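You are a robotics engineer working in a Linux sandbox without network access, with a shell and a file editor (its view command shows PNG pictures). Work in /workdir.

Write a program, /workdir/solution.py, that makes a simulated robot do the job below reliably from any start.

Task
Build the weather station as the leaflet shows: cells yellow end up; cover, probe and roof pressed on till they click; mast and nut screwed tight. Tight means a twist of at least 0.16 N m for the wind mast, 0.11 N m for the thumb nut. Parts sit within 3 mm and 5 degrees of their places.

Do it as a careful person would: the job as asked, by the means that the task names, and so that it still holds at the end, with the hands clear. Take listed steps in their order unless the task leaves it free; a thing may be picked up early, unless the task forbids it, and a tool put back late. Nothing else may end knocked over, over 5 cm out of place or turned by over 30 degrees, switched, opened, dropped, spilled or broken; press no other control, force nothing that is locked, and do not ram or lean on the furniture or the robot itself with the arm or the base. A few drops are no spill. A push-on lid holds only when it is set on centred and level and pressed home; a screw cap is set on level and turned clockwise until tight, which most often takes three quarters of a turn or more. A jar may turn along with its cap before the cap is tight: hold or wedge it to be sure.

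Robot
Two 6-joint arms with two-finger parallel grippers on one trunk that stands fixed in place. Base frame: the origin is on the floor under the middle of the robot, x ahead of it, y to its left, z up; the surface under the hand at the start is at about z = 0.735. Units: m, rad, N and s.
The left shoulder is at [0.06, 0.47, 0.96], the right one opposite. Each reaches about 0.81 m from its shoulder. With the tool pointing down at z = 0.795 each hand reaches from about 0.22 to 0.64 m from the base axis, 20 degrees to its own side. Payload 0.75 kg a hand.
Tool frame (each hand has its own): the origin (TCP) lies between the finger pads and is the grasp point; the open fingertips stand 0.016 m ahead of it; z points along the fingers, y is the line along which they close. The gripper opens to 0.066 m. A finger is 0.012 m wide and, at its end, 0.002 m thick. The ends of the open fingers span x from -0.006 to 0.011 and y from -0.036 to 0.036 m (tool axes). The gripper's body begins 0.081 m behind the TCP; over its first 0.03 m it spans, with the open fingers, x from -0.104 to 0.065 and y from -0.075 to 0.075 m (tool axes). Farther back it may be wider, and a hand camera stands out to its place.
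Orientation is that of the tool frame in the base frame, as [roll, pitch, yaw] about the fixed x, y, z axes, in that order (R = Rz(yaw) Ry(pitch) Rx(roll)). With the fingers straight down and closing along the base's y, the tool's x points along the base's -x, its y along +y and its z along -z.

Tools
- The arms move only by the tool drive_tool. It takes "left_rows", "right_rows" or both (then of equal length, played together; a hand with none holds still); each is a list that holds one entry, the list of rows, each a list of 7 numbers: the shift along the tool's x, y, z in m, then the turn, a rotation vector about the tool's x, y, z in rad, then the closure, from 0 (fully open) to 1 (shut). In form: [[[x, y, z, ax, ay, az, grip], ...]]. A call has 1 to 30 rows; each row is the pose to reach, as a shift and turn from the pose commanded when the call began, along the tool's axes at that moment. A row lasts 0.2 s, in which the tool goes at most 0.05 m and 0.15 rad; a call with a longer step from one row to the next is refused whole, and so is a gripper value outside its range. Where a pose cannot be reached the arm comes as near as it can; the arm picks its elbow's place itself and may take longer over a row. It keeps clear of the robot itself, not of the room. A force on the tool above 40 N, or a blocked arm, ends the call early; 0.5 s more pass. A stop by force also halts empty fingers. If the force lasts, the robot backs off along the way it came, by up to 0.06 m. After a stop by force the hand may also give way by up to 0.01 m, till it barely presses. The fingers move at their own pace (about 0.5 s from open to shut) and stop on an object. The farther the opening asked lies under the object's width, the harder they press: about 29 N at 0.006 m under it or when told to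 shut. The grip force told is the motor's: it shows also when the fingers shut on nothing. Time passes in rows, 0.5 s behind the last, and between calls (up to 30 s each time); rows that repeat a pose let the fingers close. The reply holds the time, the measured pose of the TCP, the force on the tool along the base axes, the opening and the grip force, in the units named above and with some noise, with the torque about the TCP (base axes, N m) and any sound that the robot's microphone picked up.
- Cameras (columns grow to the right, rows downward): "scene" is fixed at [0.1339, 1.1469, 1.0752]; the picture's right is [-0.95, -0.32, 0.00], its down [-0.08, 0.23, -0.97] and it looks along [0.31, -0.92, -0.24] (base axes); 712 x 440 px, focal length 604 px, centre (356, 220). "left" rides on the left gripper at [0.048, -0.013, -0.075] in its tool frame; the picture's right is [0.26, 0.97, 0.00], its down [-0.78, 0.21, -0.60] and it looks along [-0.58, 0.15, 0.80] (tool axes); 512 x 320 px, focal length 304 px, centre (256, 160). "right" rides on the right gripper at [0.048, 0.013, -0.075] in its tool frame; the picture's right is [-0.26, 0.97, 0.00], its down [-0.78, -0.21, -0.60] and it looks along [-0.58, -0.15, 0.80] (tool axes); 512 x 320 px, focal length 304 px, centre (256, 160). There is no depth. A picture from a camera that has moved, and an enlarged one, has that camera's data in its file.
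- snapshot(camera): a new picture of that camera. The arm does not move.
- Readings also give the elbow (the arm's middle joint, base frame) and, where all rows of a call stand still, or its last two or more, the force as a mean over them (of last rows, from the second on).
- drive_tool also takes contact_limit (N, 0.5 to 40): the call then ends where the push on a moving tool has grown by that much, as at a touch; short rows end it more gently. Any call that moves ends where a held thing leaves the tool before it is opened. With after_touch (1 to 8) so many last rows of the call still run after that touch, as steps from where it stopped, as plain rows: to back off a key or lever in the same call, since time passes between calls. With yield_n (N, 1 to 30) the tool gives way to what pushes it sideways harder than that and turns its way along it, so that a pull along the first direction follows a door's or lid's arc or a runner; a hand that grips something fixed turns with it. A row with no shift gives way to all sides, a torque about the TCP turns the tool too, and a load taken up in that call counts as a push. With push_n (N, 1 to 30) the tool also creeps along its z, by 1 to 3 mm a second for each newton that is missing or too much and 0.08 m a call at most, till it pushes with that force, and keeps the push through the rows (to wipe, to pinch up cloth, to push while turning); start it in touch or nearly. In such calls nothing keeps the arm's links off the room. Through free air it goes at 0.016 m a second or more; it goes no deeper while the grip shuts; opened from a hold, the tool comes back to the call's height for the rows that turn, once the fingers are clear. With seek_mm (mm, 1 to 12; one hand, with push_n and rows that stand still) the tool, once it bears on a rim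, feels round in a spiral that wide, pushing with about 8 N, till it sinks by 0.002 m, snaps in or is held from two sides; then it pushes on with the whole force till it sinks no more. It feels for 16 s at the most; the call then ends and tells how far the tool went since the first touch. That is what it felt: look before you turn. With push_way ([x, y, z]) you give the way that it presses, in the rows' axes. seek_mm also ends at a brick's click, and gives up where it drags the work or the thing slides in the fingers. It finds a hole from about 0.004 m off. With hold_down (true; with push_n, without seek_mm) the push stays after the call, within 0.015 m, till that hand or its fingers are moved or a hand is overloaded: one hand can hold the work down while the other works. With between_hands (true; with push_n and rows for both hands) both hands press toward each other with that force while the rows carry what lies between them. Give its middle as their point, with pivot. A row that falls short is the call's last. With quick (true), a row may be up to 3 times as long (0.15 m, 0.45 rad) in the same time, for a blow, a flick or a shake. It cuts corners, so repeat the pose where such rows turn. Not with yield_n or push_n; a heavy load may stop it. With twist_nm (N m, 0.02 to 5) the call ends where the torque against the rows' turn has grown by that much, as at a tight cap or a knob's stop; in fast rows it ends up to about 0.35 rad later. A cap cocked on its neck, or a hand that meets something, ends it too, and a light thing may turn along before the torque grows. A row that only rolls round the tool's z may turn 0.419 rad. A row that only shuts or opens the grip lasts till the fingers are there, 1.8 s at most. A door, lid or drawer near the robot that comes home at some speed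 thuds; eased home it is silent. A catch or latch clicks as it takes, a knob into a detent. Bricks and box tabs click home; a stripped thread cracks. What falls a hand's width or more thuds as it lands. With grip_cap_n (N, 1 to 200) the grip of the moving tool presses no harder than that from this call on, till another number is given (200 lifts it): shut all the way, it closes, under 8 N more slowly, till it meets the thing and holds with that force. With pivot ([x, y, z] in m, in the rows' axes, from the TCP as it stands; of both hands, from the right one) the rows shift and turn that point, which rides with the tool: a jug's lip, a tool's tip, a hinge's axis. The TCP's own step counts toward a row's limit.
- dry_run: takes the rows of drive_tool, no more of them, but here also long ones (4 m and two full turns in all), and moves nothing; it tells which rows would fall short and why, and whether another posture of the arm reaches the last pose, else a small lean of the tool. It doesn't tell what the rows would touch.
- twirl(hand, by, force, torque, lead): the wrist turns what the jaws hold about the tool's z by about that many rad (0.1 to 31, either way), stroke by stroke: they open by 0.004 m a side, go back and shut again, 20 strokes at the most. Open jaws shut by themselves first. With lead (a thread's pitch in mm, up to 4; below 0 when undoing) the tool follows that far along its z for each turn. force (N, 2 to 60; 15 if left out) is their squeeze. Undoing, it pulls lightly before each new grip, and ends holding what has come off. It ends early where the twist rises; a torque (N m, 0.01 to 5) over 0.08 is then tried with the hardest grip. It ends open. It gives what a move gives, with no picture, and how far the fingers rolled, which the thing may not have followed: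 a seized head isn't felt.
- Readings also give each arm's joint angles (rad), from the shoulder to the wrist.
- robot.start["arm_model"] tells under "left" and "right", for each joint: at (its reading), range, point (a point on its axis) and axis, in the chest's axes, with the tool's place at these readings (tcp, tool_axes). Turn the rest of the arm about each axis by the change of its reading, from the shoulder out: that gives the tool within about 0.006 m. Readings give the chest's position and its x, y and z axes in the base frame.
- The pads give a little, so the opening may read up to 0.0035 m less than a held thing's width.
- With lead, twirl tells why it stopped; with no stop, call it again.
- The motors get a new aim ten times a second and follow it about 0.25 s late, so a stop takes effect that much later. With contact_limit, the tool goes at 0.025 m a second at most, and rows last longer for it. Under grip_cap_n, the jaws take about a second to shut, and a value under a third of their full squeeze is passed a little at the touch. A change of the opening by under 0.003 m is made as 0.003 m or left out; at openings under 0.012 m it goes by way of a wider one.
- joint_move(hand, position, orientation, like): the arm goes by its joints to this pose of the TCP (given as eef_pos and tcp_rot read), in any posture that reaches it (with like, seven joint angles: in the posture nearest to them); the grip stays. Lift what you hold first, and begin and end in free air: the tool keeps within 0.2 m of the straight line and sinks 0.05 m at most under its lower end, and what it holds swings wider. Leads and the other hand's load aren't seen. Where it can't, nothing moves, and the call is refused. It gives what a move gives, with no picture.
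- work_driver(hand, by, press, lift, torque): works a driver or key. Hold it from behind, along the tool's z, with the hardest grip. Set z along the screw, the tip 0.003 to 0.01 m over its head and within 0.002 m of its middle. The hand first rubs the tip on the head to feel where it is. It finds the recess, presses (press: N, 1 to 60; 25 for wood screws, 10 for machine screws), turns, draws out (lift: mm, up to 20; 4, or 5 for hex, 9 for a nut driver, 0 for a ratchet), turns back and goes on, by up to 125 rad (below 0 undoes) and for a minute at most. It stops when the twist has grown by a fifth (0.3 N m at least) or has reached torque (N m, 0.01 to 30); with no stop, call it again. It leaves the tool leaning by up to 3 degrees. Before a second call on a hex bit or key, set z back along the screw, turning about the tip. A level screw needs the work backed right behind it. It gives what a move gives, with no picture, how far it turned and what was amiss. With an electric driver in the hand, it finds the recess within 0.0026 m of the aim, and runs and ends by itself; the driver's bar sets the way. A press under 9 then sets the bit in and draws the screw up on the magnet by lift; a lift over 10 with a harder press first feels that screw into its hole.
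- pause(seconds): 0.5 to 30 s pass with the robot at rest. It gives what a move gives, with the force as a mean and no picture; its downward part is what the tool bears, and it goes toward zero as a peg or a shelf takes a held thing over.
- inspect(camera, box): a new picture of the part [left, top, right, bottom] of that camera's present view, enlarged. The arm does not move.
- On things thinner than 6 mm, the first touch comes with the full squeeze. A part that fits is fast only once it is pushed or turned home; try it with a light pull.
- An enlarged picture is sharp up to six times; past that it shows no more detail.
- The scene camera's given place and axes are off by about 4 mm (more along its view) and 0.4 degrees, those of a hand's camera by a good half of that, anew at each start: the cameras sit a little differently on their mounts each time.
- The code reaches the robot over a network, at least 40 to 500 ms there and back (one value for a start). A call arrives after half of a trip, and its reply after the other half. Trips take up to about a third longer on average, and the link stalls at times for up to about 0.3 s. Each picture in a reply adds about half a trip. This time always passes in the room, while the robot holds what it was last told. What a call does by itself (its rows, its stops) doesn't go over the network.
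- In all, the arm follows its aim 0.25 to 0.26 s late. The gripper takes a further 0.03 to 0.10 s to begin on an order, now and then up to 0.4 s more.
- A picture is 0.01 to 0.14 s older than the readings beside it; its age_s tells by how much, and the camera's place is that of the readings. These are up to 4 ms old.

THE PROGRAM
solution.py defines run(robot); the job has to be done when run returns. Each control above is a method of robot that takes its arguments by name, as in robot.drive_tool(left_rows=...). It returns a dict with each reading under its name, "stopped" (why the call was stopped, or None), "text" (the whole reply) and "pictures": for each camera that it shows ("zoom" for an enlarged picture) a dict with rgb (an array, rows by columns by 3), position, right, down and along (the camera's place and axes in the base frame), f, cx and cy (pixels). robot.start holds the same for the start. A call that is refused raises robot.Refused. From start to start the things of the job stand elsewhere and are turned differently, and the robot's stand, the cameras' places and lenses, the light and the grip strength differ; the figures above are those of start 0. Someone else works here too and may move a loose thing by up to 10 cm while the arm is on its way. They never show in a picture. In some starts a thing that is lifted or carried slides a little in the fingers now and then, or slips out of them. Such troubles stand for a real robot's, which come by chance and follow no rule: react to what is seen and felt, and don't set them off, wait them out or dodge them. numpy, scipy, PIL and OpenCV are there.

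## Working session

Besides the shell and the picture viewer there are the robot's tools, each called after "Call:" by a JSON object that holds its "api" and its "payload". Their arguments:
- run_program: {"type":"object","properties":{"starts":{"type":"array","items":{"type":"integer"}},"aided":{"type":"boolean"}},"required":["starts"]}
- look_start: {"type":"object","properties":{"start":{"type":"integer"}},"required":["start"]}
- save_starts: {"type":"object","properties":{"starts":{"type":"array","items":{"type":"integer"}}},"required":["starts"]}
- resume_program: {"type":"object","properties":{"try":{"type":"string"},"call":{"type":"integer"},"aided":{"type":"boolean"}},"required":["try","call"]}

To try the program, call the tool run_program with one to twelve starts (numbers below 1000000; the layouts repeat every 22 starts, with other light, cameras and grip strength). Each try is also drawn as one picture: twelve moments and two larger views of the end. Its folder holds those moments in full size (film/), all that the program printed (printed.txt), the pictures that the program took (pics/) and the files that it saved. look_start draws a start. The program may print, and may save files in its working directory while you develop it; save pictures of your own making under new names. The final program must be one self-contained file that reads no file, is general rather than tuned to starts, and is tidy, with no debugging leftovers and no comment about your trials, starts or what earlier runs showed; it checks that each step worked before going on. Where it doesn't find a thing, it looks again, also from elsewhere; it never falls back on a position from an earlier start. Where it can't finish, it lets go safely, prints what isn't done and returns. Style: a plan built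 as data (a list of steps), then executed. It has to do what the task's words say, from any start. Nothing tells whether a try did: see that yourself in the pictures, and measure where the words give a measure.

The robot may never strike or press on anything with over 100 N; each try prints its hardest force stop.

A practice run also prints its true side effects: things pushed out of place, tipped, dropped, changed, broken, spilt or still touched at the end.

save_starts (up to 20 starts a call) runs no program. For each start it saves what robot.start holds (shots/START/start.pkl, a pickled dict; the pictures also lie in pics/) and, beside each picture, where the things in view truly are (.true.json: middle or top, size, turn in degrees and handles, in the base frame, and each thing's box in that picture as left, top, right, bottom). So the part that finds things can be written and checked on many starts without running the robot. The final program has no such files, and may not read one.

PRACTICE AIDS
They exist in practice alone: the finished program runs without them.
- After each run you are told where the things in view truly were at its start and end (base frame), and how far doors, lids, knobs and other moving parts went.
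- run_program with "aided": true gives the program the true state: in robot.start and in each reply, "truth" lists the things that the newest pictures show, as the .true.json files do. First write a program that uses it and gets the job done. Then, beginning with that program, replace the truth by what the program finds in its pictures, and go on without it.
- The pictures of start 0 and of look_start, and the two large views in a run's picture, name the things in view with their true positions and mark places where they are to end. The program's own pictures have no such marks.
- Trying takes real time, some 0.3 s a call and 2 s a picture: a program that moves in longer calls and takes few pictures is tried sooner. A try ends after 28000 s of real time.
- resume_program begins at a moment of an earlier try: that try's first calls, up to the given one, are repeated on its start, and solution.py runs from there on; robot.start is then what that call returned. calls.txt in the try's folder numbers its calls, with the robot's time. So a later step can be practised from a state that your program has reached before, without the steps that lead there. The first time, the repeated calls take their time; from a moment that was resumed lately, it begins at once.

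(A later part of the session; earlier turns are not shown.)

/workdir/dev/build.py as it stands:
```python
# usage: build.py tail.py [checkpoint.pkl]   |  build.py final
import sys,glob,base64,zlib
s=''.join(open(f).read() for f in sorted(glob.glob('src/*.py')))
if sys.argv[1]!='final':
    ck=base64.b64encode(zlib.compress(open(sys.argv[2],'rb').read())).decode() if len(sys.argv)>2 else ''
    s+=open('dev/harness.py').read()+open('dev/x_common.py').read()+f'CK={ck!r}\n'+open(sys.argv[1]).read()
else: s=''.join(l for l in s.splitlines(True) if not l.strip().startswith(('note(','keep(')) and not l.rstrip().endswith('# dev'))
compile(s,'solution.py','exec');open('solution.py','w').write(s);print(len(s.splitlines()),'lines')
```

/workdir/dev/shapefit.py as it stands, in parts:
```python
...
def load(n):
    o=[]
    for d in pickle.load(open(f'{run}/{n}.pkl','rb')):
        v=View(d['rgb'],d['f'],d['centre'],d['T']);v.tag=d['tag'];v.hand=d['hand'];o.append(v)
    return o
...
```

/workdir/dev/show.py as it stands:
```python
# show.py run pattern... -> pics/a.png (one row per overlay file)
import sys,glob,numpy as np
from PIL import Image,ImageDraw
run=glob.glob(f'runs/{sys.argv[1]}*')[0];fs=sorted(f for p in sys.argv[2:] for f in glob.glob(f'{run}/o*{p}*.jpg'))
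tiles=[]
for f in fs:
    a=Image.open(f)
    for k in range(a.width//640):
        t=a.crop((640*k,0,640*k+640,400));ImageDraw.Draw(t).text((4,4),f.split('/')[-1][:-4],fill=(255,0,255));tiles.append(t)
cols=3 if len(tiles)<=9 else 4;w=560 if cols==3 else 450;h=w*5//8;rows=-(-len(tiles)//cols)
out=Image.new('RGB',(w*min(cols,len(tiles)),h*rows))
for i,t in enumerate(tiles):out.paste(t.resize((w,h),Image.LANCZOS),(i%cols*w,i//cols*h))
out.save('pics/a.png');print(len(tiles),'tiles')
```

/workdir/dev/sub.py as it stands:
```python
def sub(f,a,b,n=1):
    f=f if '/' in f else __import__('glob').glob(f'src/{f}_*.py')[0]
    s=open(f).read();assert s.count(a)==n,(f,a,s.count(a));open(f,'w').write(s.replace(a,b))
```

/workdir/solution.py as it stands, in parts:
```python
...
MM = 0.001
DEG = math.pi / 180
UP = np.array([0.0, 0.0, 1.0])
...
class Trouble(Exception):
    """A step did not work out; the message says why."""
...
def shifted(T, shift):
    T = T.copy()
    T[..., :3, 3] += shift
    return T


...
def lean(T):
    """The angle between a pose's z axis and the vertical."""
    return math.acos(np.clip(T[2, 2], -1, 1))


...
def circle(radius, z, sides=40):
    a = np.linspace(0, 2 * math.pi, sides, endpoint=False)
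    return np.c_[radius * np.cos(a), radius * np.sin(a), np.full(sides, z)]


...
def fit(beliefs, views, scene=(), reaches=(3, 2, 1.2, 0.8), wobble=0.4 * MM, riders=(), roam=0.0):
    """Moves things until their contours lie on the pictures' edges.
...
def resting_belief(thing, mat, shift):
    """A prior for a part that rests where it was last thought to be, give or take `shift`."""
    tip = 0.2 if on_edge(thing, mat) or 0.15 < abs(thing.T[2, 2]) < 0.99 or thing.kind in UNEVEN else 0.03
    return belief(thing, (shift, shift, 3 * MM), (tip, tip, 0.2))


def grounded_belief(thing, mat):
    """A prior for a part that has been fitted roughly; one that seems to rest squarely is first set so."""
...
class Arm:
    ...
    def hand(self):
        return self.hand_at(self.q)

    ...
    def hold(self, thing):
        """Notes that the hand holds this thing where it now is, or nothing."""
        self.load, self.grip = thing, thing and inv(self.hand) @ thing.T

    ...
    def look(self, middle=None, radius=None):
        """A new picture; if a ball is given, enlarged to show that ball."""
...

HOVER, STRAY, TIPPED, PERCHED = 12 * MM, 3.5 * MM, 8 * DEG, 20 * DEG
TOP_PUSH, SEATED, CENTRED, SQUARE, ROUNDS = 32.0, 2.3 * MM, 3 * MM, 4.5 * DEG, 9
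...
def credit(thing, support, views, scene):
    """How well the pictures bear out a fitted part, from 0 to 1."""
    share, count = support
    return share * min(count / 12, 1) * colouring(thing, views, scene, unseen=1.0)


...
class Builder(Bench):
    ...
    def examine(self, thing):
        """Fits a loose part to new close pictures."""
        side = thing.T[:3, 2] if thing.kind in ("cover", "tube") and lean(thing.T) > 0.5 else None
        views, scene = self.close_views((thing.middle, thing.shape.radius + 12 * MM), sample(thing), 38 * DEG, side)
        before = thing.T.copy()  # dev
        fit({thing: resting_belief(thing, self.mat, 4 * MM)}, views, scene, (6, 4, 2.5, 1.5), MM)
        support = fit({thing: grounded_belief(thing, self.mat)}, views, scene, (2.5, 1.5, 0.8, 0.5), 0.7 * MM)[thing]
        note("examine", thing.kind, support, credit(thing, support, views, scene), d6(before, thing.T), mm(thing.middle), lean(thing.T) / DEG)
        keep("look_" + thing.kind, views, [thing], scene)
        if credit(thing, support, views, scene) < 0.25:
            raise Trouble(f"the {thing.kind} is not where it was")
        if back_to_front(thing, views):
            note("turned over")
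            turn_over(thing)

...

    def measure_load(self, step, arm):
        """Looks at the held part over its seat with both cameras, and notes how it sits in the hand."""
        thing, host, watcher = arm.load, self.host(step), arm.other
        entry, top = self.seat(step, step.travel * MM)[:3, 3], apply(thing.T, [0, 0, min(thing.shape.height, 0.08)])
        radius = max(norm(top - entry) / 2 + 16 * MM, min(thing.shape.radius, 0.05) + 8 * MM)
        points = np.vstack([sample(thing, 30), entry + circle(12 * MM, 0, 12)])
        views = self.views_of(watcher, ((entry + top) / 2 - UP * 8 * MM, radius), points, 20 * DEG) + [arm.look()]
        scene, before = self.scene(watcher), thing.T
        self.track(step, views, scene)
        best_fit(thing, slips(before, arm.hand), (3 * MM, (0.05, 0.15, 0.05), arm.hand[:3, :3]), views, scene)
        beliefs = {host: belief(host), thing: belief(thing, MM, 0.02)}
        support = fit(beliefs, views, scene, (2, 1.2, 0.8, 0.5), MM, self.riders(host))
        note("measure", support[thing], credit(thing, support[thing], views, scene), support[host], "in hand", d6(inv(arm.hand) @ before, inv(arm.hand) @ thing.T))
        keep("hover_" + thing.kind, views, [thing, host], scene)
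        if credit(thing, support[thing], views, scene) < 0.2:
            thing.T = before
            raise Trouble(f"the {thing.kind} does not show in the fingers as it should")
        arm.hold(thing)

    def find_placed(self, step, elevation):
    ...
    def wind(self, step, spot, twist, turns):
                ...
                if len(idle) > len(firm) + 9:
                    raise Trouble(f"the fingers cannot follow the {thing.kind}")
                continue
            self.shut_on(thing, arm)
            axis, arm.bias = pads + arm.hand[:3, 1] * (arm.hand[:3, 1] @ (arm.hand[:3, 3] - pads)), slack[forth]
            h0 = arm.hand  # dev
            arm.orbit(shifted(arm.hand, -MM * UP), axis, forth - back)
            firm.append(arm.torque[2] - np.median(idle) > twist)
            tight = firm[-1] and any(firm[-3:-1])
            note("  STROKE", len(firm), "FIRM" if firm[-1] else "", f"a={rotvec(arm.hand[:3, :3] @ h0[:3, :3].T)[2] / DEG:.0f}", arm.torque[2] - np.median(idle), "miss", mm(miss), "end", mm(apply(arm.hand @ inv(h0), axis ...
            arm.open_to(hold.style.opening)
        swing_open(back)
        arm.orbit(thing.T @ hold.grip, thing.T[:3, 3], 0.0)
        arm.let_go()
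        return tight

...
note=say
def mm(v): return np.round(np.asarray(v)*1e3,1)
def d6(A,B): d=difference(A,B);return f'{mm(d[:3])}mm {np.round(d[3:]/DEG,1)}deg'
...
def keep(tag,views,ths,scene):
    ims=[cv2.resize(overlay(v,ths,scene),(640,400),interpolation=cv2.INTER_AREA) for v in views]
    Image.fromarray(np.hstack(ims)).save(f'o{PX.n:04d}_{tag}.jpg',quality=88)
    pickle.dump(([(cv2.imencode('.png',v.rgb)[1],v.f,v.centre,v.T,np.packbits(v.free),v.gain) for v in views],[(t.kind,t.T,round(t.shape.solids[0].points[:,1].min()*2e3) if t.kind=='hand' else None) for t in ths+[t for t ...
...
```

```bash
cd /workdir; python3 dev/show.py 044_start81 0977_hover 1099_hover 0964_pre 1083_pre
```

```text
8 tiles
```

View /workdir/pics/a.png

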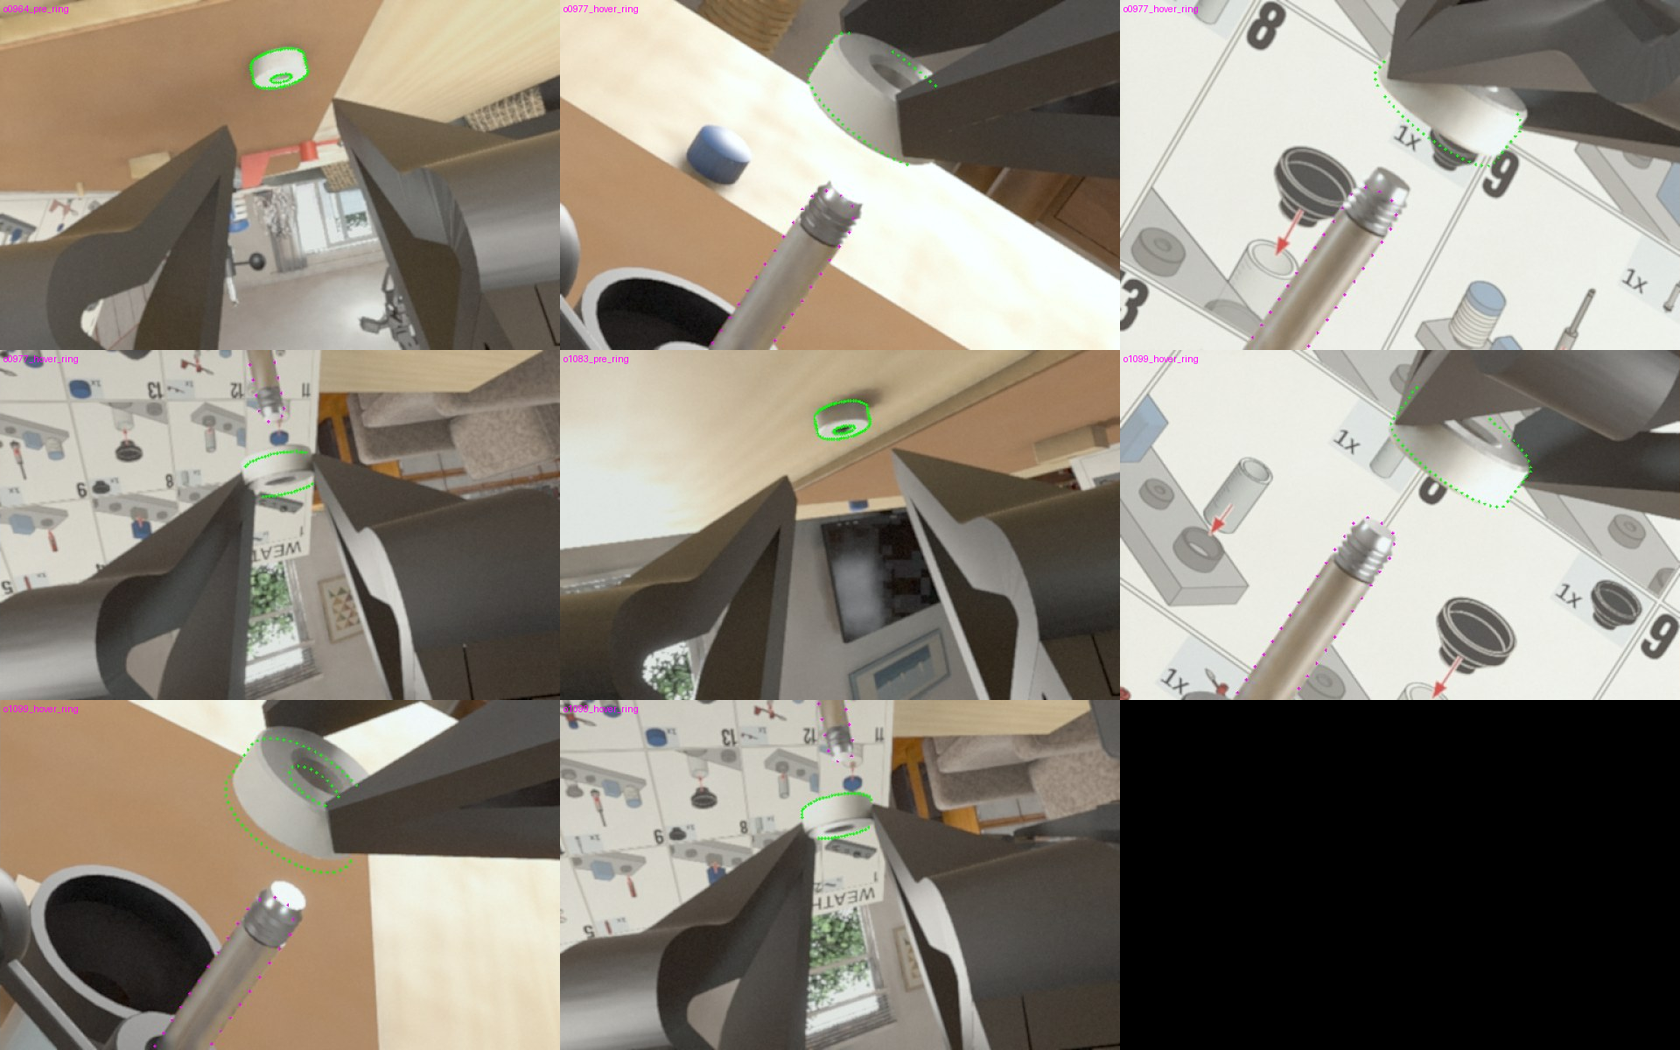

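```bash
cd /workdir; grep -il crack runs/0[34]*/log.txt runs/0[34]*/calls.txt 2>/dev/null | head; for s in 66 67 68 69 72 73 75 78 81 82 83 84; do echo "== $s"; awk '/^wind/{printf "\n%s %s %s tilt %s sweep %s %s: ", $2,$3,$4,$5,$6,$7} /STROKE/{ for(i=1;i<=NF;i++) if($i ~ /^a=/){printf "%s ", $(i+1)} }' runs/044_start$s/log.txt; echo; done; cat src/f_arm.py
```

```text
== 66

mast left 20.00 tilt 75.00 sweep -75.00 [0.: 0.05 -0.01 -0.08 0.01 0.03 -0.04 0.05 0.03 0.06 0.19 0.23 
mast collar left tilt 66.00 sweep 12.00 -15.00: 0.13 0.41 0.00 0.11 0.08 0.46 0.07 0.04 0.32 0.33 
nut left 20.00 tilt 60.00 sweep -60.00 [: 0.08 0.01 0.04 0.02 0.03 0.03 0.03 0.01 0.04 0.04 0.05 0.07 0.03 0.03 -0.01 0.06 0.07 0.44 0.41 
== 67

mast left 35.00 tilt 63.00 sweep -63.00 [0.: 0.09 0.06 0.08 -0.07 0.05 0.07 0.08 0.09 0.03 0.09 0.05 0.22 0.24 
mast collar left tilt 66.00 sweep 12.00 -15.00: 0.31 0.36 
nut left 44.00 tilt 60.00 sweep -60.00 [: 0.00 0.05 0.02 0.01 0.03 -0.05 0.04 0.04 0.00 0.03 0.03 0.03 0.01 0.00 0.07 0.02 0.03 0.30 0.24 
== 68

mast left 28.00 tilt 63.00 sweep -63.00 [-0.: 0.03 0.08 0.03 0.02 0.03 0.04 0.03 0.04 0.04 0.07 0.09 0.24 0.34 
mast collar left tilt 66.00 sweep 15.00 -15.00: 0.37 0.34 
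nut left 40.00 tilt 63.00 sweep -63.00 [-0.: -0.05 -0.08 0.04 -0.07 -0.06 -0.04 -0.01 -0.07 -0.04 -0.03 0.02 -0.05 0.01 0.00 0.02 -0.05 0.17 0.37 
== 69

mast left 40.00 tilt 51.00 sweep -51.00 [-0.: 0.06 0.03 -0.01 0.06 0.02 0.04 0.08 0.07 0.02 -0.01 0.02 0.10 0.01 0.22 0.13 
mast collar left tilt 66.00 sweep 9.00 -12.00: 0.11 0.06 0.20 0.11 0.07 0.10 0.27 0.13 0.06 0.08 0.08 0.05 0.15 0.25 0.12 0.14 0.23 0.12 0.23 
nut left 48.00 tilt 48.00 sweep -51.00 [: 0.05 0.04 0.03 0.00 -0.23 0.01 0.03 0.01 0.02 0.04 0.00 0.00 -0.01 0.01 0.04 0.03 0.00 0.01 0.01 0.00 0.00 0.30 0.30 
== 72

mast left 40.00 tilt 48.00 sweep -48.00 [0.: 0.00 0.05 0.00 0.05 0.02 -0.01 0.07 0.04 0.06 0.02 0.01 0.06 0.03 0.00 0.11 0.12 0.15 0.12 0.09 0.09 0.17 
mast collar left tilt 61.00 sweep 9.00 -9.00: 0.31 0.34 
nut left 48.00 tilt 48.00 sweep -48.00 [-0.: 0.01 0.03 0.01 0.02 0.04 -0.01 0.00 0.00 0.05 -0.01 -0.03 0.00 0.00 0.03 0.01 0.02 0.01 0.00 -0.03 -0.06 -0.23 0.14 0.19 0.62 
== 73

mast left 40.00 tilt 54.00 sweep -54.00 [0.: 0.05 0.06 0.05 0.02 0.03 0.02 -0.08 -0.01 0.04 0.05 0.00 -0.07 -0.25 0.07 0.15 0.17 
mast collar left tilt 66.00 sweep 9.00 -12.00: 0.37 0.38 
nut left 44.00 tilt 48.00 sweep -48.00 [: 0.07 -0.14 0.06 0.05 0.00 0.03 0.01 0.06 0.07 0.09 0.01 0.01 0.04 0.08 -0.03 0.06 0.05 0.05 0.06 0.04 0.00 0.15 0.36 
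== 75

mast left 40.00 tilt 60.00 sweep -60.00 [0.: 0.04 0.03 0.00 -0.05 0.00 0.03 0.04 0.01 0.02 0.01 -0.02 0.20 0.32 
mast collar left tilt 61.00 sweep 12.00 -12.00: 0.18 0.20 0.21 
nut left 44.00 tilt 57.00 sweep -57.00 [-0.: 0.01 0.04 0.04 0.03 0.07 0.08 0.03 0.03 -0.02 0.00 0.03 -0.01 0.05 0.05 0.02 0.07 0.05 0.02 0.36 0.38 
== 78

mast left 40.00 tilt 45.00 sweep -45.00 [0.: 0.08 0.04 0.07 0.05 0.02 0.03 0.03 0.06 0.03 0.07 0.06 0.07 0.05 0.06 0.06 0.17 0.16 
mast collar left tilt 61.00 sweep 9.00 -9.00: 0.06 0.04 0.26 0.24 
nut left 48.00 tilt 48.00 sweep -48.00 [: 0.04 0.06 0.05 0.03 0.03 0.01 0.05 0.05 0.03 0.04 0.03 0.05 0.03 0.01 0.00 0.00 0.02 0.02 0.07 -0.01 0.03 0.22 0.25 
== 81

mast left 44.00 tilt 30.00 sweep -30.00 [0.: 0.05 0.02 0.00 0.03 0.04 0.04 0.06 0.05 0.02 0.02 0.06 0.04 0.04 0.06 0.04 0.04 0.06 0.01 0.04 0.06 0.03 -0.11 0.04 0.22 0.28 
mast collar left tilt 61.00 sweep 3.00 -6.00: 0.28 0.34 
nut left 51.00 tilt 33.00 sweep -33.00 [-0.: 0.00 0.02 -0.01 -0.01 0.00 0.05 -0.01 0.03 0.00 0.01 0.03 0.00 0.01 0.02 0.01 0.01 -0.13 0.01 0.01 0.04 -0.01 0.05 0.01 0.02 0.00 -0.01 0.04 0.03 -0.02 0.01 0.05 0.27 0.20 
== 82

mast right 40.00 tilt 33.00 sweep -33.00 [0.: 0.03 -0.01 0.05 -0.02 0.01 0.01 -0.01 0.03 0.03 0.01 0.02 -0.01 0.00 0.07 0.03 0.04 0.04 -0.05 0.01 0.00 0.07 0.21 0.16 
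mast collar right tilt 66.00 sweep 9.00 -9.00: 0.28 0.27 
nut right 51.00 tilt 39.00 sweep -39.00 [: -0.01 0.02 0.02 0.00 0.02 -0.02 0.01 0.00 0.03 0.05 -0.07 -0.03 0.04 -0.01 0.05 0.02 -0.02 0.04 0.00 -0.01 -0.03 -0.01 0.02 0.01 -0.01 -0.02 0.10 0.21 0.24 
== 83

mast left 40.00 tilt 45.00 sweep -45.00 [-0.: 0.00 0.00 0.00 -0.01 -0.02 0.06 0.00 0.02 0.00 0.06 0.05 0.01 -0.02 0.01 0.02 0.14 0.09 0.12 0.24 0.28 
mast collar left tilt 61.00 sweep 9.00 -9.00: 0.18 0.38 0.32 
nut left 48.00 tilt 48.00 sweep -48.00 [: 0.02 -0.05 0.04 0.03 0.07 0.02 0.04 0.00 0.04 0.04 0.02 0.00 0.04 0.02 0.03 0.01 -0.01 0.01 0.04 0.04 0.02 0.19 0.24 
== 84

mast left 40.00 tilt 48.00 sweep -48.00 [-0.: 0.06 0.05 0.06 0.05 0.01 0.06 0.00 0.06 0.08 0.02 0.05 -0.18 0.06 0.06 0.25 0.18 
mast collar left tilt 61.00 sweep 9.00 -9.00: 0.30 0.28 
nut left 48.00 tilt 51.00 sweep -51.00 [: 0.03 0.02 0.02 0.02 -0.01 0.03 0.01 0.03 0.02 -0.01 0.03 0.04 0.01 0.03 0.02 0.02 0.04 0.03 0.00 0.01 0.21 0.22 


# ---------------------------------------------------------------------- arms

ROW_SHIFT, ROW_TURN, MOST_ROWS = 0.045, 0.14, 30
MOST_DRIFT = 25                                     # calls, after which the commanded pose is no longer known well
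STIFFNESS = np.array([45, 240, 200, 22, 37, 15])    # of the joints, in N m per rad
SPRING, STRIDE_PUSH = 400, 1.5                      # a hand's upward give in N per m, and the push of a blocked step
CLICKS = ("snap", "click")
SWOOP, LEAST_TURN = 12 * MM, np.array([0.005, 0.012, 0.010, 0.008, 0.008, 0.008])


def limb(start, end):
    return Thing("limb", pose(start, rot(swing(UP, unit(end - start)))), LIMB)


def cut_short(reply):
    return reply["stopped"] or "out of reach" in reply["text"]


class Arm:
    """One arm with its hand, its camera and the part that it holds."""

    def __init__(self, robot, name):
        start = robot.start
        self.robot, self.name, self.side = robot, name, 1 if name == "left" else -1
        self.shoulder = np.add(start["arm_model"][name]["point"][1], start["chest position"])
        self.adopt(np.zeros(17))
        self.closure, self.clicked, self.other = 0.0, False, None
        self.load = self.grip = self.engaged = None     # the held part, its pose in the hand, and the Hold in use
        self.take(start)
        self.aim, self.bias, self.drift = self.read, np.zeros(6), math.inf
        picture = start["pictures"][name]
        self.mount = self.given_mount = inv(self.read) @ camera_pose(picture)
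        self.lens, self.frame = picture["f"], np.array(np.shape(picture["rgb"])[1::-1])
        self.gain = np.ones(3, np.float32)

    def adopt(self, errors):
        """Takes on a calibration: joint offsets, the camera's shift and turn, and the stand's shift and tilt."""
        self.errors, self.stand = errors, self.stand_at(errors)

    def stand_at(self, errors):
        return shifted(turned(np.eye(4), np.r_[errors[15:], 0], self.shoulder - PEDESTAL * UP), errors[12:15])

    def take(self, reply):
        rotation = Rotation.from_euler("xyz", reply[f"{self.name}_tcp_rot"]).as_matrix()
        self.read, self.width = pose(reply[f"{self.name}_eef_pos"], rotation), reply[f"{self.name}_width"]
        self.force, self.torque = np.array(reply[f"{self.name}_ft_force"]), np.array(reply[f"{self.name}_torque"])
        self.clicked |= any(word in line for line in reply["text"].splitlines() if "heard" in line for word in CLICKS)
        if self.load:
            self.load.T = self.hand @ self.grip

    @property
    def q(self):
        return self.motors(self.read) + self.errors[:6]

    @property
    def hand(self):
        return self.hand_at(self.q)

    def hand_at(self, q):
        return self.stand @ forward(self.shoulder, q)

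    def joints(self, T):
        """The true joint angles for one true pose of the hand, or an array of them."""
        return inverse(self.shoulder, inv(self.stand) @ T)

    def motors(self, T):
        """The joint angles that go with a pose as the robot reads it or is told it."""
        return inverse(self.shoulder, T)

    def hold(self, thing):
        """Notes that the hand holds this thing where it now is, or nothing."""
        self.load, self.grip = thing, thing and inv(self.hand) @ thing.T

    def body(self):
        elbow, wrist, _ = arm_points(self.shoulder, self.q)
        return [Thing("hand", self.hand, hand_shape(round(self.width / MM))), limb(elbow, wrist), limb(self.shoulder, elbow)]

    def in_range(self, q):
        return np.minimum(joint_margin(q), joint_margin(q - self.errors[:6]) + 0.05) > 0

    # Moving

    def play(self, aims):
        """Sends commanded poses as rows; returns the last reply."""
        for first in range(0, len(aims), MOST_ROWS):
            batch = aims[first:first + MOST_ROWS]
            steps = np.round([difference(np.eye(4), inv(self.aim) @ T) for T in batch], 4)
            rows = [step + [self.closure] for step in steps.tolist()]
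            reply = self.robot.drive_tool(**{f"{self.name}_rows": [rows]})
            self.take(reply)
            self.other.take(reply)
            self.aim = self.aim @ pose(steps[-1, :3], rot(steps[-1, 3:]))
            self.drift += 1
            if cut_short(reply):
                self.aim, self.drift = self.read, math.inf
                break
        return reply

    def slack(self, q):
        """Each joint's usual sag, and half of its backlash."""
        reach = norm((forward(self.shoulder, q)[:3, 3] - self.shoulder)[:2])
        return np.array([0, 0.01 - 0.052 * reach, -0.010, 0, 0, 0]), np.array([0.003, 0.026 * reach, 0.005, 0, 0, 0])

    def rows_for(self, path, pace):
        """Commanded poses that lead through joint waypoints, and the way that each joint last turns."""
        here, commands = self.q, [self.motors(self.aim)]
        lead = commands[0] - here
        for a, b in zip([here] + path, path):
            way = np.sign(b - a) * (np.abs(b - a) > 0.001)
            for q in (a, b):
                sag, backlash = self.slack(q)
                lead = np.where(way, sag + way * backlash + self.bias - self.errors[:6], lead)
                if q is b or np.abs(q + lead - commands[-1]).max() > 0.006:
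                    commands.append(q + lead)
        aims = []
        for a, b in zip(commands, commands[1:]):
            for count in itertools.count(1):
                poses = [forward(self.shoulder, q) for q in np.linspace(a, b, count + 1)]
                steps = np.array([difference(A, B) for A, B in zip(poses, poses[1:])]).reshape(-1, 2, 3)
                if (np.linalg.norm(steps, axis=2) < pace * np.array([ROW_SHIFT, ROW_TURN])).all():
                    break
            aims += poses[1:]
        return aims, way

    def follow(self, path, pace=1.0, free=True):
        """Moves through joint waypoints.  In free air, what is missed teaches the arm its slack."""
        aims, way = self.rows_for(path, pace)
        reply = self.play(aims + aims[-1:])
        if cut_short(reply):
            raise Trouble(f"the {self.name} arm fell short: {reply['stopped'] or 'out of reach'}")
        if free:
            miss = np.clip(path[-1] - self.q, -0.02, 0.02) * np.abs(way)
            self.bias = np.clip(self.bias + miss * [0.6, 0.6, 0.5, 0.4, 0.4, 0.4], -0.035, 0.035)

    def line(self, T, start=None):
        """Joint waypoints that take the hand straight to a pose."""
        start = self.hand if start is None else start
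        step = difference(start, T)
        count = math.ceil(max(norm(step[:3]) / 0.012, norm(step[3:]) / 0.06, 1e-3))
        return list(self.joints(np.array([between(start, T, (k + 1) / count) for k in range(count)])))

    def slide(self, T, free=True):
        self.follow(self.line(T), 0.3, free)

    def rebase(self):
        """Commands an absolute pose, so that the rows that follow start from a known aim."""
        aim = forward(self.shoulder, self.motors(self.read) + self.slack(self.q)[0])
        mirror = np.where([1, 0, 0, 1, 0, 1], -self.side, 1)
        self.take(self.robot.joint_move(
            hand=self.name, position=aim[:3, 3].tolist(), like=np.insert(self.q * mirror, 2, 0).tolist(),
            orientation=Rotation.from_matrix(aim[:3, :3]).as_euler("xyz").tolist()))
        self.aim, self.bias, self.drift = aim, np.zeros(6), 0

    def swoop(self, T, point):
        """Comes down on a pose with each joint turning one way; returns how far a point of the hand is off."""
        end, above = (self.joints(shifted(T, up * UP)) for up in (0, SWOOP))
        way = np.where(end - above > [0, -0.004, 0, 0, 0, 0], 1, -1)      # a shoulder that hardly turns comes from above
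        start = end - way * np.maximum(np.abs(above - end), LEAST_TURN)
        self.follow(self.line(shifted(T, SWOOP * UP))[:-1] + [start, end], 0.15)
        note("    swoop", mm(apply(self.hand, point) - apply(T, point)), mm(self.bias))
        return apply(self.hand, point) - apply(T, point)

    def orbit(self, T, centre, angle, free=False):
        """Takes the hand round a vertical axis, to the pose T turned by this angle."""
        now = rotvec(self.hand[:3, :3] @ T[:3, :3].T)[2]
        angles = np.linspace(now, angle, 1 + math.ceil(abs(angle - now) / (0.85 * ROW_TURN)))[1:]
        self.follow([self.joints(turned(T, a * UP, centre)) for a in angles], free=free)

    def settle(self, T, point, tolerance, tries=7):
        """Comes down on a pose until a point of the hand is within a tolerance (x, y, z); tells whether it got there."""
        self.swoop(shifted(T, 6 * MM * UP), point)
        for leniency in np.linspace(1, 2, tries):
            miss = self.swoop(T, point)
            if miss[2] > 5 * MM or norm(miss) > 10 * MM:
                break
            if norm(miss / tolerance) < leniency:
                return True
        return False

    def pressing(self, q, point):
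        """The lead of each joint's aim that makes a point of the hand press down with one newton."""
        heights = [apply(forward(self.shoulder, q + d), point)[2] for d in np.vstack([1e-4 * np.eye(6), np.zeros(6)])]
        return (heights[6] - np.array(heights[:6])) / 1e-4 / STIFFNESS

    def descent(self, point, floor):
        """Goes on straight down step by step, the shorter the nearer a point of the hand is to the floor's height.

        What resists is met with a growing push on that point.  Yields each step's reply and the push that was in vain.
        """
        height = lambda: apply(self.hand, point)[2]
        top, lead = self.hand, self.motors(self.aim) - self.q
        start, force = height(), 0.0
        while True:
            before = height()
            stride = np.clip(min(start - before - 3 * MM, before - floor - 3 * MM), 2 * MM, 2 * MM if force else 7 * MM)
            q = self.joints(shifted(top, (before - stride - start) * UP))
            aim = forward(self.shoulder, q + lead + force * self.pressing(q, point))
            reply = self.play([between(self.aim, aim, 0.5), aim, aim, aim])
            headway = before - height()
            note("    low", mm(apply(self.hand, point) - apply(top, point))[:2], mm(height() - floor), "f", force, "F", self.force @ rot_z(q[0]))
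            stuck = headway < 0.5 * MM
            yield reply, (force + STRIDE_PUSH) * stuck
            force = min(1.25 * force + 1.2, force + 3) if stuck else max(force - SPRING * (headway - stride), 0.0) * (force > 0)

    def drag(self, T, tolerance):
        """Draws what the fingers grip along against its friction, until the hand is at a pose or past it."""
        way, lead = difference(self.hand, T)[:3], np.zeros(3)
        for _ in range(20):
            self.slide(shifted(T, lead), free=False)
            miss = difference(self.hand, T)[:3] * [1, 1, 0]
            note("  drag", d6(self.hand, T), mm(lead), self.force, mm(self.width))
            if norm(miss) < tolerance or miss @ way < 0:
                break
            lead = np.clip(lead + 0.7 * miss + MM * unit(miss), -0.03, 0.03)
        self.ease()

    def ease(self):
        """Takes all push out of the arm."""
        aim = forward(self.shoulder, self.q + self.slack(self.q)[0] + self.bias - self.errors[:6])
        self.play([between(self.aim, aim, share) for share in (0.3, 0.6, 1, 1)])

    def open_to(self, width):
        self.closure = float(np.clip(1 - width / FULL_OPENING, 0, 1))
        self.play([self.aim] * 2)

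    @property
    def grips(self):
        """Whether the fingers stand as wide as the part that they are meant to hold."""
        return -5 < self.width / MM - self.engaged.style.span < 3

    def let_go(self):
        """Opens the fingers, and draws the hand clear."""
        hold, self.engaged = self.engaged, None
        self.hold(None)
        self.open_to(hold.style.opening)
        self.slide(self.hand @ pose(hold.away))

    # Looking

    def camera_at(self, q, errors):
        hand = self.stand_at(errors) @ forward(self.shoulder, q + errors[:6])
        return hand @ pose(errors[6:9], rot(errors[9:12])) @ self.mount

    @property
    def true_mount(self):
        return pose(self.errors[6:9], rot(self.errors[9:12])) @ self.mount

    def look(self, middle=None, radius=None):
        """A new picture; if a ball is given, enlarged to show that ball."""
        if middle is None:
            reply = self.robot.snapshot(camera=self.name)
        else:
            x, y, z = apply(inv(self.hand @ self.true_mount), middle)
            half = np.clip(radius / max(z, 0.02) * self.lens / self.frame[1], 1 / 12, 1 / 2) * self.frame
            centre = np.clip(np.array([x, y]) / max(z, 0.02) * self.lens + self.frame / 2, half, self.frame - half)
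            box = [int(round(edge)) for edge in np.r_[centre - half, centre + half]]
            reply = self.robot.inspect(camera=self.name, box=box)
        picture = reply["pictures"][self.name if middle is None else "zoom"]
        q = self.motors(camera_pose(picture) @ inv(self.given_mount))
        view = View(picture["rgb"], picture["f"], (picture["cx"], picture["cy"]), np.eye(4), self, q)
        self.finish(view)
        return view

    def finish(self, view):
        """Gives a view its calibrated pose and colours, and masks the hand's own fingers."""
        view.T = self.true_mount
        own = [piece.points for piece in hand_shape(round(self.width / MM)).solids[:4]]
        view.free = ~view.cover(own, 3 * view.f / self.lens)
        view.T, view.gain = self.camera_at(view.q, self.errors), self.gain
```

```bash
cd /workdir; cat > /tmp/ed.py <<'EOF'
exec(open('dev/sub.py').read())
sub('k','''        """Fits a loose part to new close pictures."""''','''        """Fits a loose part to new close pictures, from several guesses, as an inner edge may pass for its contour."""''')
sub('k','''        before = thing.T.copy()  # dev
        fit({thing: resting_belief(thing, self.mat, 4 * MM)}, views, scene, (6, 4, 2.5, 1.5), MM)
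        support = fit({thing: grounded_belief(thing, self.mat)}, views, scene, (2.5, 1.5, 0.8, 0.5), 0.7 * MM)[thing]
        note("examine", thing.kind, support, credit(thing, support, views, scene), d6(before, thing.T), mm(thing.middle), lean(thing.T) / DEG)
        keep("look_" + thing.kind, views, [thing], scene)
        if credit(thing, support, views, scene) < 0.25:
''','''        before, trials = thing.T, []
        for number, shift in enumerate([0 * UP, 0 * UP, *circle(3 * MM, 0, 4)]):
            thing.T = shifted(before, shift)
            fit({thing: resting_belief(thing, self.mat, 4 * MM)}, views, scene, (6, 4) * (not number) + (2.5, 1.5), MM)
            support = fit({thing: grounded_belief(thing, self.mat)}, views, scene, (2.5, 1.5, 0.8, 0.5), 0.7 * MM)
            trials.append((credit(thing, support[thing], views, scene), number, thing.T))
        worth, _, thing.T = max(trials)
        note("examine", thing.kind, np.array([t[0] for t in trials]), d6(before, thing.T), mm(thing.middle), lean(thing.T) / DEG)
        keep("look_" + thing.kind, views, [thing], scene)
        if worth < 0.25:
''')
sub('k','''    def measure_load(self, step, arm):
        """Looks at the held part over its seat with both cameras, and notes how it sits in the hand."""
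''','''    def find_held(self, step, arm, elevation):
        """Fits the part that is held over its seat to pictures of both cameras; tells whether it shows there."""
''')
sub('k','''radius), points, 20 * DEG) + [arm.look()]''','''radius), points, elevation) + [arm.look()]''')
sub('k','''        if credit(thing, support[thing], views, scene) < 0.2:
            thing.T = before
            raise Trouble(f"the {thing.kind} does not show in the fingers as it should")
        arm.hold(thing)
''','''        return credit(thing, support[thing], views, scene) > 0.2

    def measure_load(self, step, arm):
        """Notes how the held part sits in the hand."""
        for elevation in (20, 36):
            if self.find_held(step, arm, elevation * DEG):
                return arm.hold(arm.load)
            arm.load.T = arm.hand @ arm.grip
        raise Trouble(f"the {step.part} does not show in the fingers as it should")
''')
sub('k','''            tight = firm[-1] and any(firm[-3:-1])
''','''            tight = firm[-1] and any(firm[-3:-1]) and sum(firm) * (back - forth) > FIRM_TURN
''')
sub('k','''HOVER, STRAY, TIPPED, PERCHED = 12 * MM, 3.5 * MM, 8 * DEG, 20 * DEG''','''HOVER, STRAY, TIPPED, PERCHED, FIRM_TURN = 12 * MM, 3.5 * MM, 8 * DEG, 20 * DEG, 70 * DEG''')
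EOF
python3 /tmp/ed.py; python3 dev/build.py final; python3 dev/lint.py; awk '{print length}' solution.py | sort -n | tail -40 | tr '\n' ' '; sed -n 1,360p solution.py
```

```text
2478 lines
unused ['_', 'run']
unused methods []
unknown attrs []
117 118 118 118 118 118 118 118 118 119 119 119 119 119 119 120 120 120 120 120 121 121 121 121 121 121 121 121 122 122 122 122 123 123 124 125 127 128 128 128 """Builds the weather station of the leaflet with two arms.

The hands first survey the table; the same pictures calibrate both arms.  Every
part is a small solid model that is fitted to the pictures, whether it lies on
the table, sits in a hand or is already in place.  PLAN lists the steps.

Poses are 4x4 matrices in the calibrated base frame; units are m, rad, N and s.
"""
import collections
import copy
import functools
import heapq
import itertools
import math
from dataclasses import dataclass

import cv2
import numpy as np
from scipy import ndimage
from scipy.spatial import ConvexHull, cKDTree
from scipy.spatial.transform import Rotation

MM = 0.001
DEG = math.pi / 180
UP = np.array([0.0, 0.0, 1.0])
HANDS = ("left", "right")


class Trouble(Exception):
    """A step did not work out; the message says why."""


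# ------------------------------------------------------------------ geometry

def rot_x(a):
    c, s = math.cos(a), math.sin(a)
    return np.array([[1, 0, 0], [0, c, -s], [0, s, c]])


def rot_y(a):
    c, s = math.cos(a), math.sin(a)
    return np.array([[c, 0, s], [0, 1, 0], [-s, 0, c]])


def rot_z(a):
    c, s = math.cos(a), math.sin(a)
    return np.array([[c, -s, 0], [s, c, 0], [0, 0, 1]])


def rot(vector):
    return cv2.Rodrigues(np.asarray(vector, float))[0]


def rotvec(matrix):
    return Rotation.from_matrix(matrix).as_rotvec()


def pose(position=(0, 0, 0), rotation=None):
    T = np.eye(4)
    T[:3, 3] = position
    if rotation is not None:
        T[:3, :3] = rotation
    return T


def inv(T):
    return pose(-T[:3, :3].T @ T[:3, 3], T[:3, :3].T)


def apply(T, points):
    return np.asarray(points) @ T[:3, :3].T + T[:3, 3]


def shifted(T, shift):
    T = T.copy()
    T[..., :3, 3] += shift
    return T


def turned(T, vector, about):
    """T turned by a rotation vector about a point."""
    R = rot(vector)
    return pose(about + R @ (T[:3, 3] - about), R @ T[:3, :3])


def between(A, B, share):
    turn = rotvec(B[:3, :3] @ A[:3, :3].T)
    return pose(A[:3, 3] + share * (B[:3, 3] - A[:3, 3]), rot(share * turn) @ A[:3, :3])


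def difference(A, B):
    """The shift and the turn that lead from pose A to pose B."""
    return np.r_[B[:3, 3] - A[:3, 3], rotvec(B[:3, :3] @ A[:3, :3].T)]


def norm(v):
    return float(np.linalg.norm(v))


def unit(v):
    return np.asarray(v, float) / max(norm(v), 1e-12)


def swing(a, b):
    """The shortest rotation vector that takes direction a to direction b."""
    axis = np.cross(a, b)
    if norm(axis) < 1e-9:
        axis = np.cross(a, [0.6, 0.8, 0.0]) if np.dot(a, b) < 0 else axis
    return unit(axis) * math.atan2(norm(np.cross(a, b)), np.dot(a, b))


def heading(v):
    return math.atan2(v[1], v[0])


def lean(T):
    """The angle between a pose's z axis and the vertical."""
    return math.acos(np.clip(T[2, 2], -1, 1))


def pointing(azimuth, tilt=0.0, roll=0.0):
    """Tool axes: fingers down, then tipped by `tilt` toward `azimuth`."""
    return rot_z(azimuth) @ rot_y(math.pi - tilt) @ rot_z(roll)


def skew(v):
    S = np.zeros(v.shape[:-1] + (3, 3))
    S[..., 0, 1], S[..., 0, 2], S[..., 1, 2] = -v[..., 2], v[..., 1], -v[..., 0]
    return S - np.swapaxes(S, -1, -2)


# ---------------------------------------------------------------- kinematics

PEDESTAL, UPPER_ARM, FOREARM, WRIST, ELBOW_OFFSET = 0.127, 0.30594, 0.3, 0.1997, 0.1974
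# The part of each joint's range that is used; it keeps off the singular postures.
JOINT_LOW = np.array([-1.75, -1.2, 0.30, -2.3, 0.20, -2.95])
JOINT_HIGH = np.array([1.75, 1.19, 2.7, 2.3, 2.12, 2.95])
FULL_OPENING = 0.066


def arm_points(shoulder, q):
    """Elbow, wrist centre and forearm axes at joint angles q."""
    A, upper, fore = rot_z(q[0]), q[1] + ELBOW_OFFSET, q[1] + q[2]
    elbow = shoulder + UPPER_ARM * A @ [math.sin(upper), 0, math.cos(upper)]
    wrist = elbow + FOREARM * A @ [math.sin(fore), 0, math.cos(fore)]
    return elbow, wrist, A @ rot_y(fore)


def forward(shoulder, q):
    _, wrist, R = arm_points(shoulder, q)
    R = R @ rot_z(q[3]) @ rot_y(q[4]) @ rot_z(q[5])
    return pose(wrist + WRIST * R[:, 2], R)


def inverse(shoulder, T):
    """Elbow-up joint angles for one pose or an array of them; beyond its reach the arm comes out straight."""
    x, y, z = np.moveaxis(T[..., :3, 3] - WRIST * T[..., :3, 2] - shoulder, -1, 0)
    out, base = np.hypot(x, y), np.arctan2(y, x)
    span = np.hypot(out, z)
    upper = np.arctan2(out, z) - np.arccos(np.minimum((UPPER_ARM ** 2 + span ** 2 - FOREARM ** 2) / (2 * UPPER_ARM * span), 1))
    fore = np.arctan2(out - UPPER_ARM * np.sin(upper), z - UPPER_ARM * np.cos(upper))
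    (cb, cf), (sb, sf), (ex, ey, ez) = np.cos([base, fore]), np.sin([base, fore]), np.moveaxis(T[..., :3, :3], (-2, -1), (0, 1))
    ahead = cb * ex + sb * ey
    u, v, w = cf * ahead[2] - sf * ez[2], cb * ey[2] - sb * ex[2], sf * ahead + cf * ez
    return np.stack([base, upper - ELBOW_OFFSET, fore - upper + ELBOW_OFFSET,
                     np.arctan2(v, u), np.arctan2(np.hypot(u, v), w[2]), np.arctan2(w[1], -w[0])], -1)


def joint_margin(q):
    return np.minimum(q - JOINT_LOW, JOINT_HIGH - q).min(-1)


def camera_pose(picture):
    axes = np.array([picture["right"], picture["down"], picture["along"]], float).T
    u, _, vt = np.linalg.svd(axes)
    return pose(picture["position"], u @ vt)


# -------------------------------------------------------------------- shapes

class Piece:
    """A convex solid, or (with `facing`) a flat mark seen from that side only."""

    def __init__(self, points, colour, facing=None):
        self.points, self.colour, self.facing = np.asarray(points, float), colour, facing
        self.middle = (self.points.min(0) + self.points.max(0)) / 2
        self.radius = np.linalg.norm(self.points - self.middle, axis=1).max()
        if facing is None:
            self.hull = ConvexHull(self.points)
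            self.planes = np.unique(np.round(self.hull.equations, 6), axis=0)

    def entry(self, origin, rays):
        """How far along each ray the solid begins; infinite where the ray misses it."""
        slope = rays @ self.planes[:, :3].T
        slope[np.abs(slope) < 1e-12] = 1e-12
        depth = -(self.planes[:, :3] @ origin + self.planes[:, 3]) / slope
        near, far = np.where(slope < 0, depth, 0).max(1), np.where(slope > 0, depth, np.inf).min(1)
        return np.where(near < far, near, np.inf)

    def distance(self, points):
        return (points @ self.planes[:, :3].T + self.planes[:, 3]).max(-1)

    def skin(self, spacing):
        """Points spread over the surface."""
        points = []
        for a, b, c in self.points[self.hull.simplices]:
            n, m = (math.ceil(norm(side) / spacing) + 1 for side in (b - a, c - a))
            u, v = np.meshgrid(np.linspace(0, 1, n), np.linspace(0, 1, m))
            inside = u + v <= 1 + 1e-9
            points.append(a + np.outer(u[inside], b - a) + np.outer(v[inside], c - a))
        points = np.vstack(points)
        return points[np.unique(np.round(points / spacing), axis=0, return_index=True)[1]]


def circle(radius, z, sides=40):
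    a = np.linspace(0, 2 * math.pi, sides, endpoint=False)
    return np.c_[radius * np.cos(a), radius * np.sin(a), np.full(sides, z)]


def lathe(colour, *profile, at=(0, 0, 0), axes=np.eye(3), sides=40):
    """A turned piece from (radius, height) pairs; all in mm."""
    return Piece((np.vstack([circle(r, z, sides) for r, z in profile]) @ axes.T + at) * MM, colour)


def block(colour, xs, ys, zs, axes=np.eye(3)):
    return Piece(np.array(list(itertools.product(xs, ys, zs))) @ axes.T * MM, colour)


def loft(colour, *layers):
    """A piece through rectangles, each given as (height, x range, y range) in mm."""
    return Piece(np.array([(x, y, z) for z, xs, ys in layers for x in xs for y in ys]) * MM, colour)


def rounded(colour, half_x, half_y, corner, *profile):
    """A box with round corners from (inset, height) pairs in mm."""
    rings = [circle(corner - inset, z, 16) @ rot_z(11.25 * DEG) for inset, z in profile]
    return Piece(np.vstack([c + np.sign(c) * [half_x - corner, half_y - corner, 0] for c in rings]) * MM, colour)


def hole(radius, z, at=(0, 0, 0), facing=1):
    return Piece((circle(radius, z, 24) + at) * MM, "shade", facing * UP)


class Shape:
    def __init__(self, *pieces):
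        self.pieces = pieces
        self.solids = [p for p in pieces if p.facing is None]
        self.points = np.vstack([p.points for p in self.solids])
        self.middle = (self.points.min(0) + self.points.max(0)) / 2
        self.radius = np.linalg.norm(self.points - self.middle, axis=1).max()
        self.height = self.points[:, 2].max()

    def skin(self):
        return np.vstack([p.skin(3 * MM if p.radius < 0.1 else p.radius / 25) for p in self.solids])

    def distance(self, points):
        """How far points lie outside the shape (rather too little); below zero inside."""
        return np.min([p.distance(points) for p in self.solids], 0)


def rotor_pieces():
    yield from (lathe("black", (10.75, 0), (10.75, 29)), hole(4.1, 29))
    cup = [(13.25 * math.cos(a), 13.25 * math.sin(a) - 1.45) for a in np.radians([0, 20, 40, 60, 78])]
    for A in (rot_z(k * 120 * DEG) for k in range(3)):
        yield block("black", (9, 39), (-1.3, 1.3), (11.3, 15.7), A)
        yield lathe("black", *cup, at=A @ [50, 0, 13.55], axes=A @ rot_x(90 * DEG), sides=20)


def vane_pieces():
    fin = ((-50.6, 1.9), (-50.6, 11.6), (-68.2, 39.5), (-88, 39.5), (-82, 1.9))
    return (lathe("red", (10.85, 0), (10.85, 23.2)), hole(4.1, 23.2),
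            block("red", (-50.6, 42.3), (-2, 2), (2, 7.2)),
            lathe("steel", (2.2, 42.3), (4.5, 46.5), (4.5, 59.4), (0.5, 77.7),
                  at=(0, 0, 4.6), axes=rot_y(90 * DEG), sides=16),
            Piece(np.array([(x, y, z) for x, z in fin for y in (-1, 1)]) * MM, "red"))


# The sockets' places along the base, in mm.
TEMP, HOLDER, WIND, RAIN, CELL_STEP = -110, -35, 35, 110, 9.27

# Each shape stands upright on its origin.
SHAPES = {
    "cell": Shape(lathe("black", (7, 0), (7, 35)), lathe("yellow", (7, 35), (7, 47.6))),
    "cover": Shape(rounded("blue", 23.3, 14, 1.8, (0, 0), (0, 52.7), (1.4, 54.2))),
    "probe": Shape(lathe("red", (6.8, 10), (6.8, 70), (5.3, 72)), lathe("steel", (2.8, 0), (2.8, 10), sides=20)),
    "louvre": Shape(lathe("white", (26.1, 0), (26.1, 8.2), (11.2, 13.1)), hole(7.5, 13.1)),
    "roof": Shape(lathe("blue", (26, 0), (26, 11), (20, 16), (11, 18.3), (2, 19))),
    "tube": Shape(lathe("grey", (17, 0), (17, 70))),
    "funnel": Shape(lathe("black", (12.2, 0), (12.9, 1), (12.9, 10.7)),
                    lathe("black", (16.9, 10.7), (25.8, 21.5), (25.8, 31.2))),
    "mast": Shape(lathe("black", (13.8, 10), (13.8, 26)), lathe("steel", (9, 26), (9, 98.3)),
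                  lathe("steel", (3.9, 98.3), (3.9, 168), (2.7, 170)),
                  lathe("steel", (2.3, 0), (3, 0.8), (3, 10), sides=20)),
    "rotor": Shape(*rotor_pieces()),
    "ring": Shape(lathe("white", (11.1, 0), (11.1, 6.6), (10.6, 7.1)), hole(4.4, 7.1)),
    "vane": Shape(*vane_pieces()),
    "nut": Shape(lathe("blue", (13.1, 0), (13.1, 13.6), (10, 15.8))),
    "base": Shape(rounded("grey", 150, 42.4, 4, (0, 0), (0, 24), (2, 26)),
                  lathe("black", (14.8, 26), (14.8, 37.5), at=(TEMP, 0, 0)), hole(3, 37.5, (TEMP, 0, 0)),
                  block("black", (HOLDER - 19.5, HOLDER + 19.5), (-10.3, 10.3), (26, 60)),
                  hole(7.25, 60, (HOLDER - CELL_STEP, 0, 0)), hole(7.25, 60, (HOLDER + CELL_STEP, 0, 0)),
                  lathe("black", (14.8, 26), (14.8, 37.5), at=(WIND, 0, 0)), hole(3.9, 37.5, (WIND, 0, 0)),
                  lathe("black", (21.4, 26), (21.4, 43.5), at=(RAIN, 0, 0))),
    # The mat and what belongs to it share one origin, under the base's middle.
    "mat": Shape(block("mat", (-430, 430), (-150, 150), (-9, 0))),
    "rack": Shape(block("wood", (-337, -193), (71, 109), (0, 19))),
    "stand": Shape(block("wood", (208, 242), (-17, 17), (0, 15))),
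    "peg": Shape(lathe("wood", (3.5, 0), (3.5, 14), at=(171, 105, 0), sides=8)),
    "leaflet": Shape(loft("paper", (-9, (-235, 235), (168, 337)), (270, (-235, 235), (329, 337)))),
}
MAT_THICKNESS = 9 * MM
# Parts that may stand in a holder on the mat: the holder, and the part's place there in mm.
HOMES = {"probe": ("rack", (-215, 90, 6)), "mast": ("stand", (225, 0, 5)), "vane": ("peg", (171, 105, 0))}
HOLDERS = [holder for holder, _ in HOMES.values()]

FINGER_TIP = ((16, (-1.1, 8.8), (0, 1.7)), (-44, (-21.8, 20.6), (5.4, 28.5)))
FINGER_ROOT = ((-41, (-20, 20), (5, 27)), (-48, (-22, 28), (5, 31)), (-56, (-24, 31), (5.5, 34)),
               (-66, (-24, 30), (6, 37)), (-82, (-22, 20), (7, 42)))
HAND_BODY = (block("black", (-20, 22), (-75, 75), (-112, -80)),
             block("black", (-35, 35), (-35, 35), (-235, -105)),
             loft("black", (-85, (-104, -60), (-23, 23)), (-140, (-112, -20), (-23, 23))),
             loft("black", (-70, (40, 66), (-30, 30)), (-100, (20, 66), (-30, 30))))
LIMB = Shape(block("black", (-36, 36), (-36, 36), (-30, 330)))


def fingers(colour, width, *lofts):
    """Both fingers' pieces at an opening in mm."""
    return [loft(colour, *[(z, xs, [side * (y + width / 2) for y in ys]) for z, xs, ys in layers])
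            for layers in lofts for side in (1, -1)]


@functools.cache
def hand_shape(width):
    """The gripper in its tool frame at an opening in whole mm."""
    return Shape(*fingers("black", width, FINGER_TIP, FINGER_ROOT), *HAND_BODY)


class Thing:
    """A shape at a pose T."""

    def __init__(self, kind, T, shape=None):
        self.kind, self.T, self.shape = kind, T, shape or SHAPES[kind]

    @property
    def middle(self):
        return apply(self.T, self.shape.middle)

    def at(self, T):
        return Thing(self.kind, T, self.shape)


# ------------------------------------------------------- pictures and fitting

FIXED = 1e-6        # the spread of what a fit is to leave as it is


def sigmoid(x):
    return 0.5 + 0.5 * np.tanh(0.5 * x)
```

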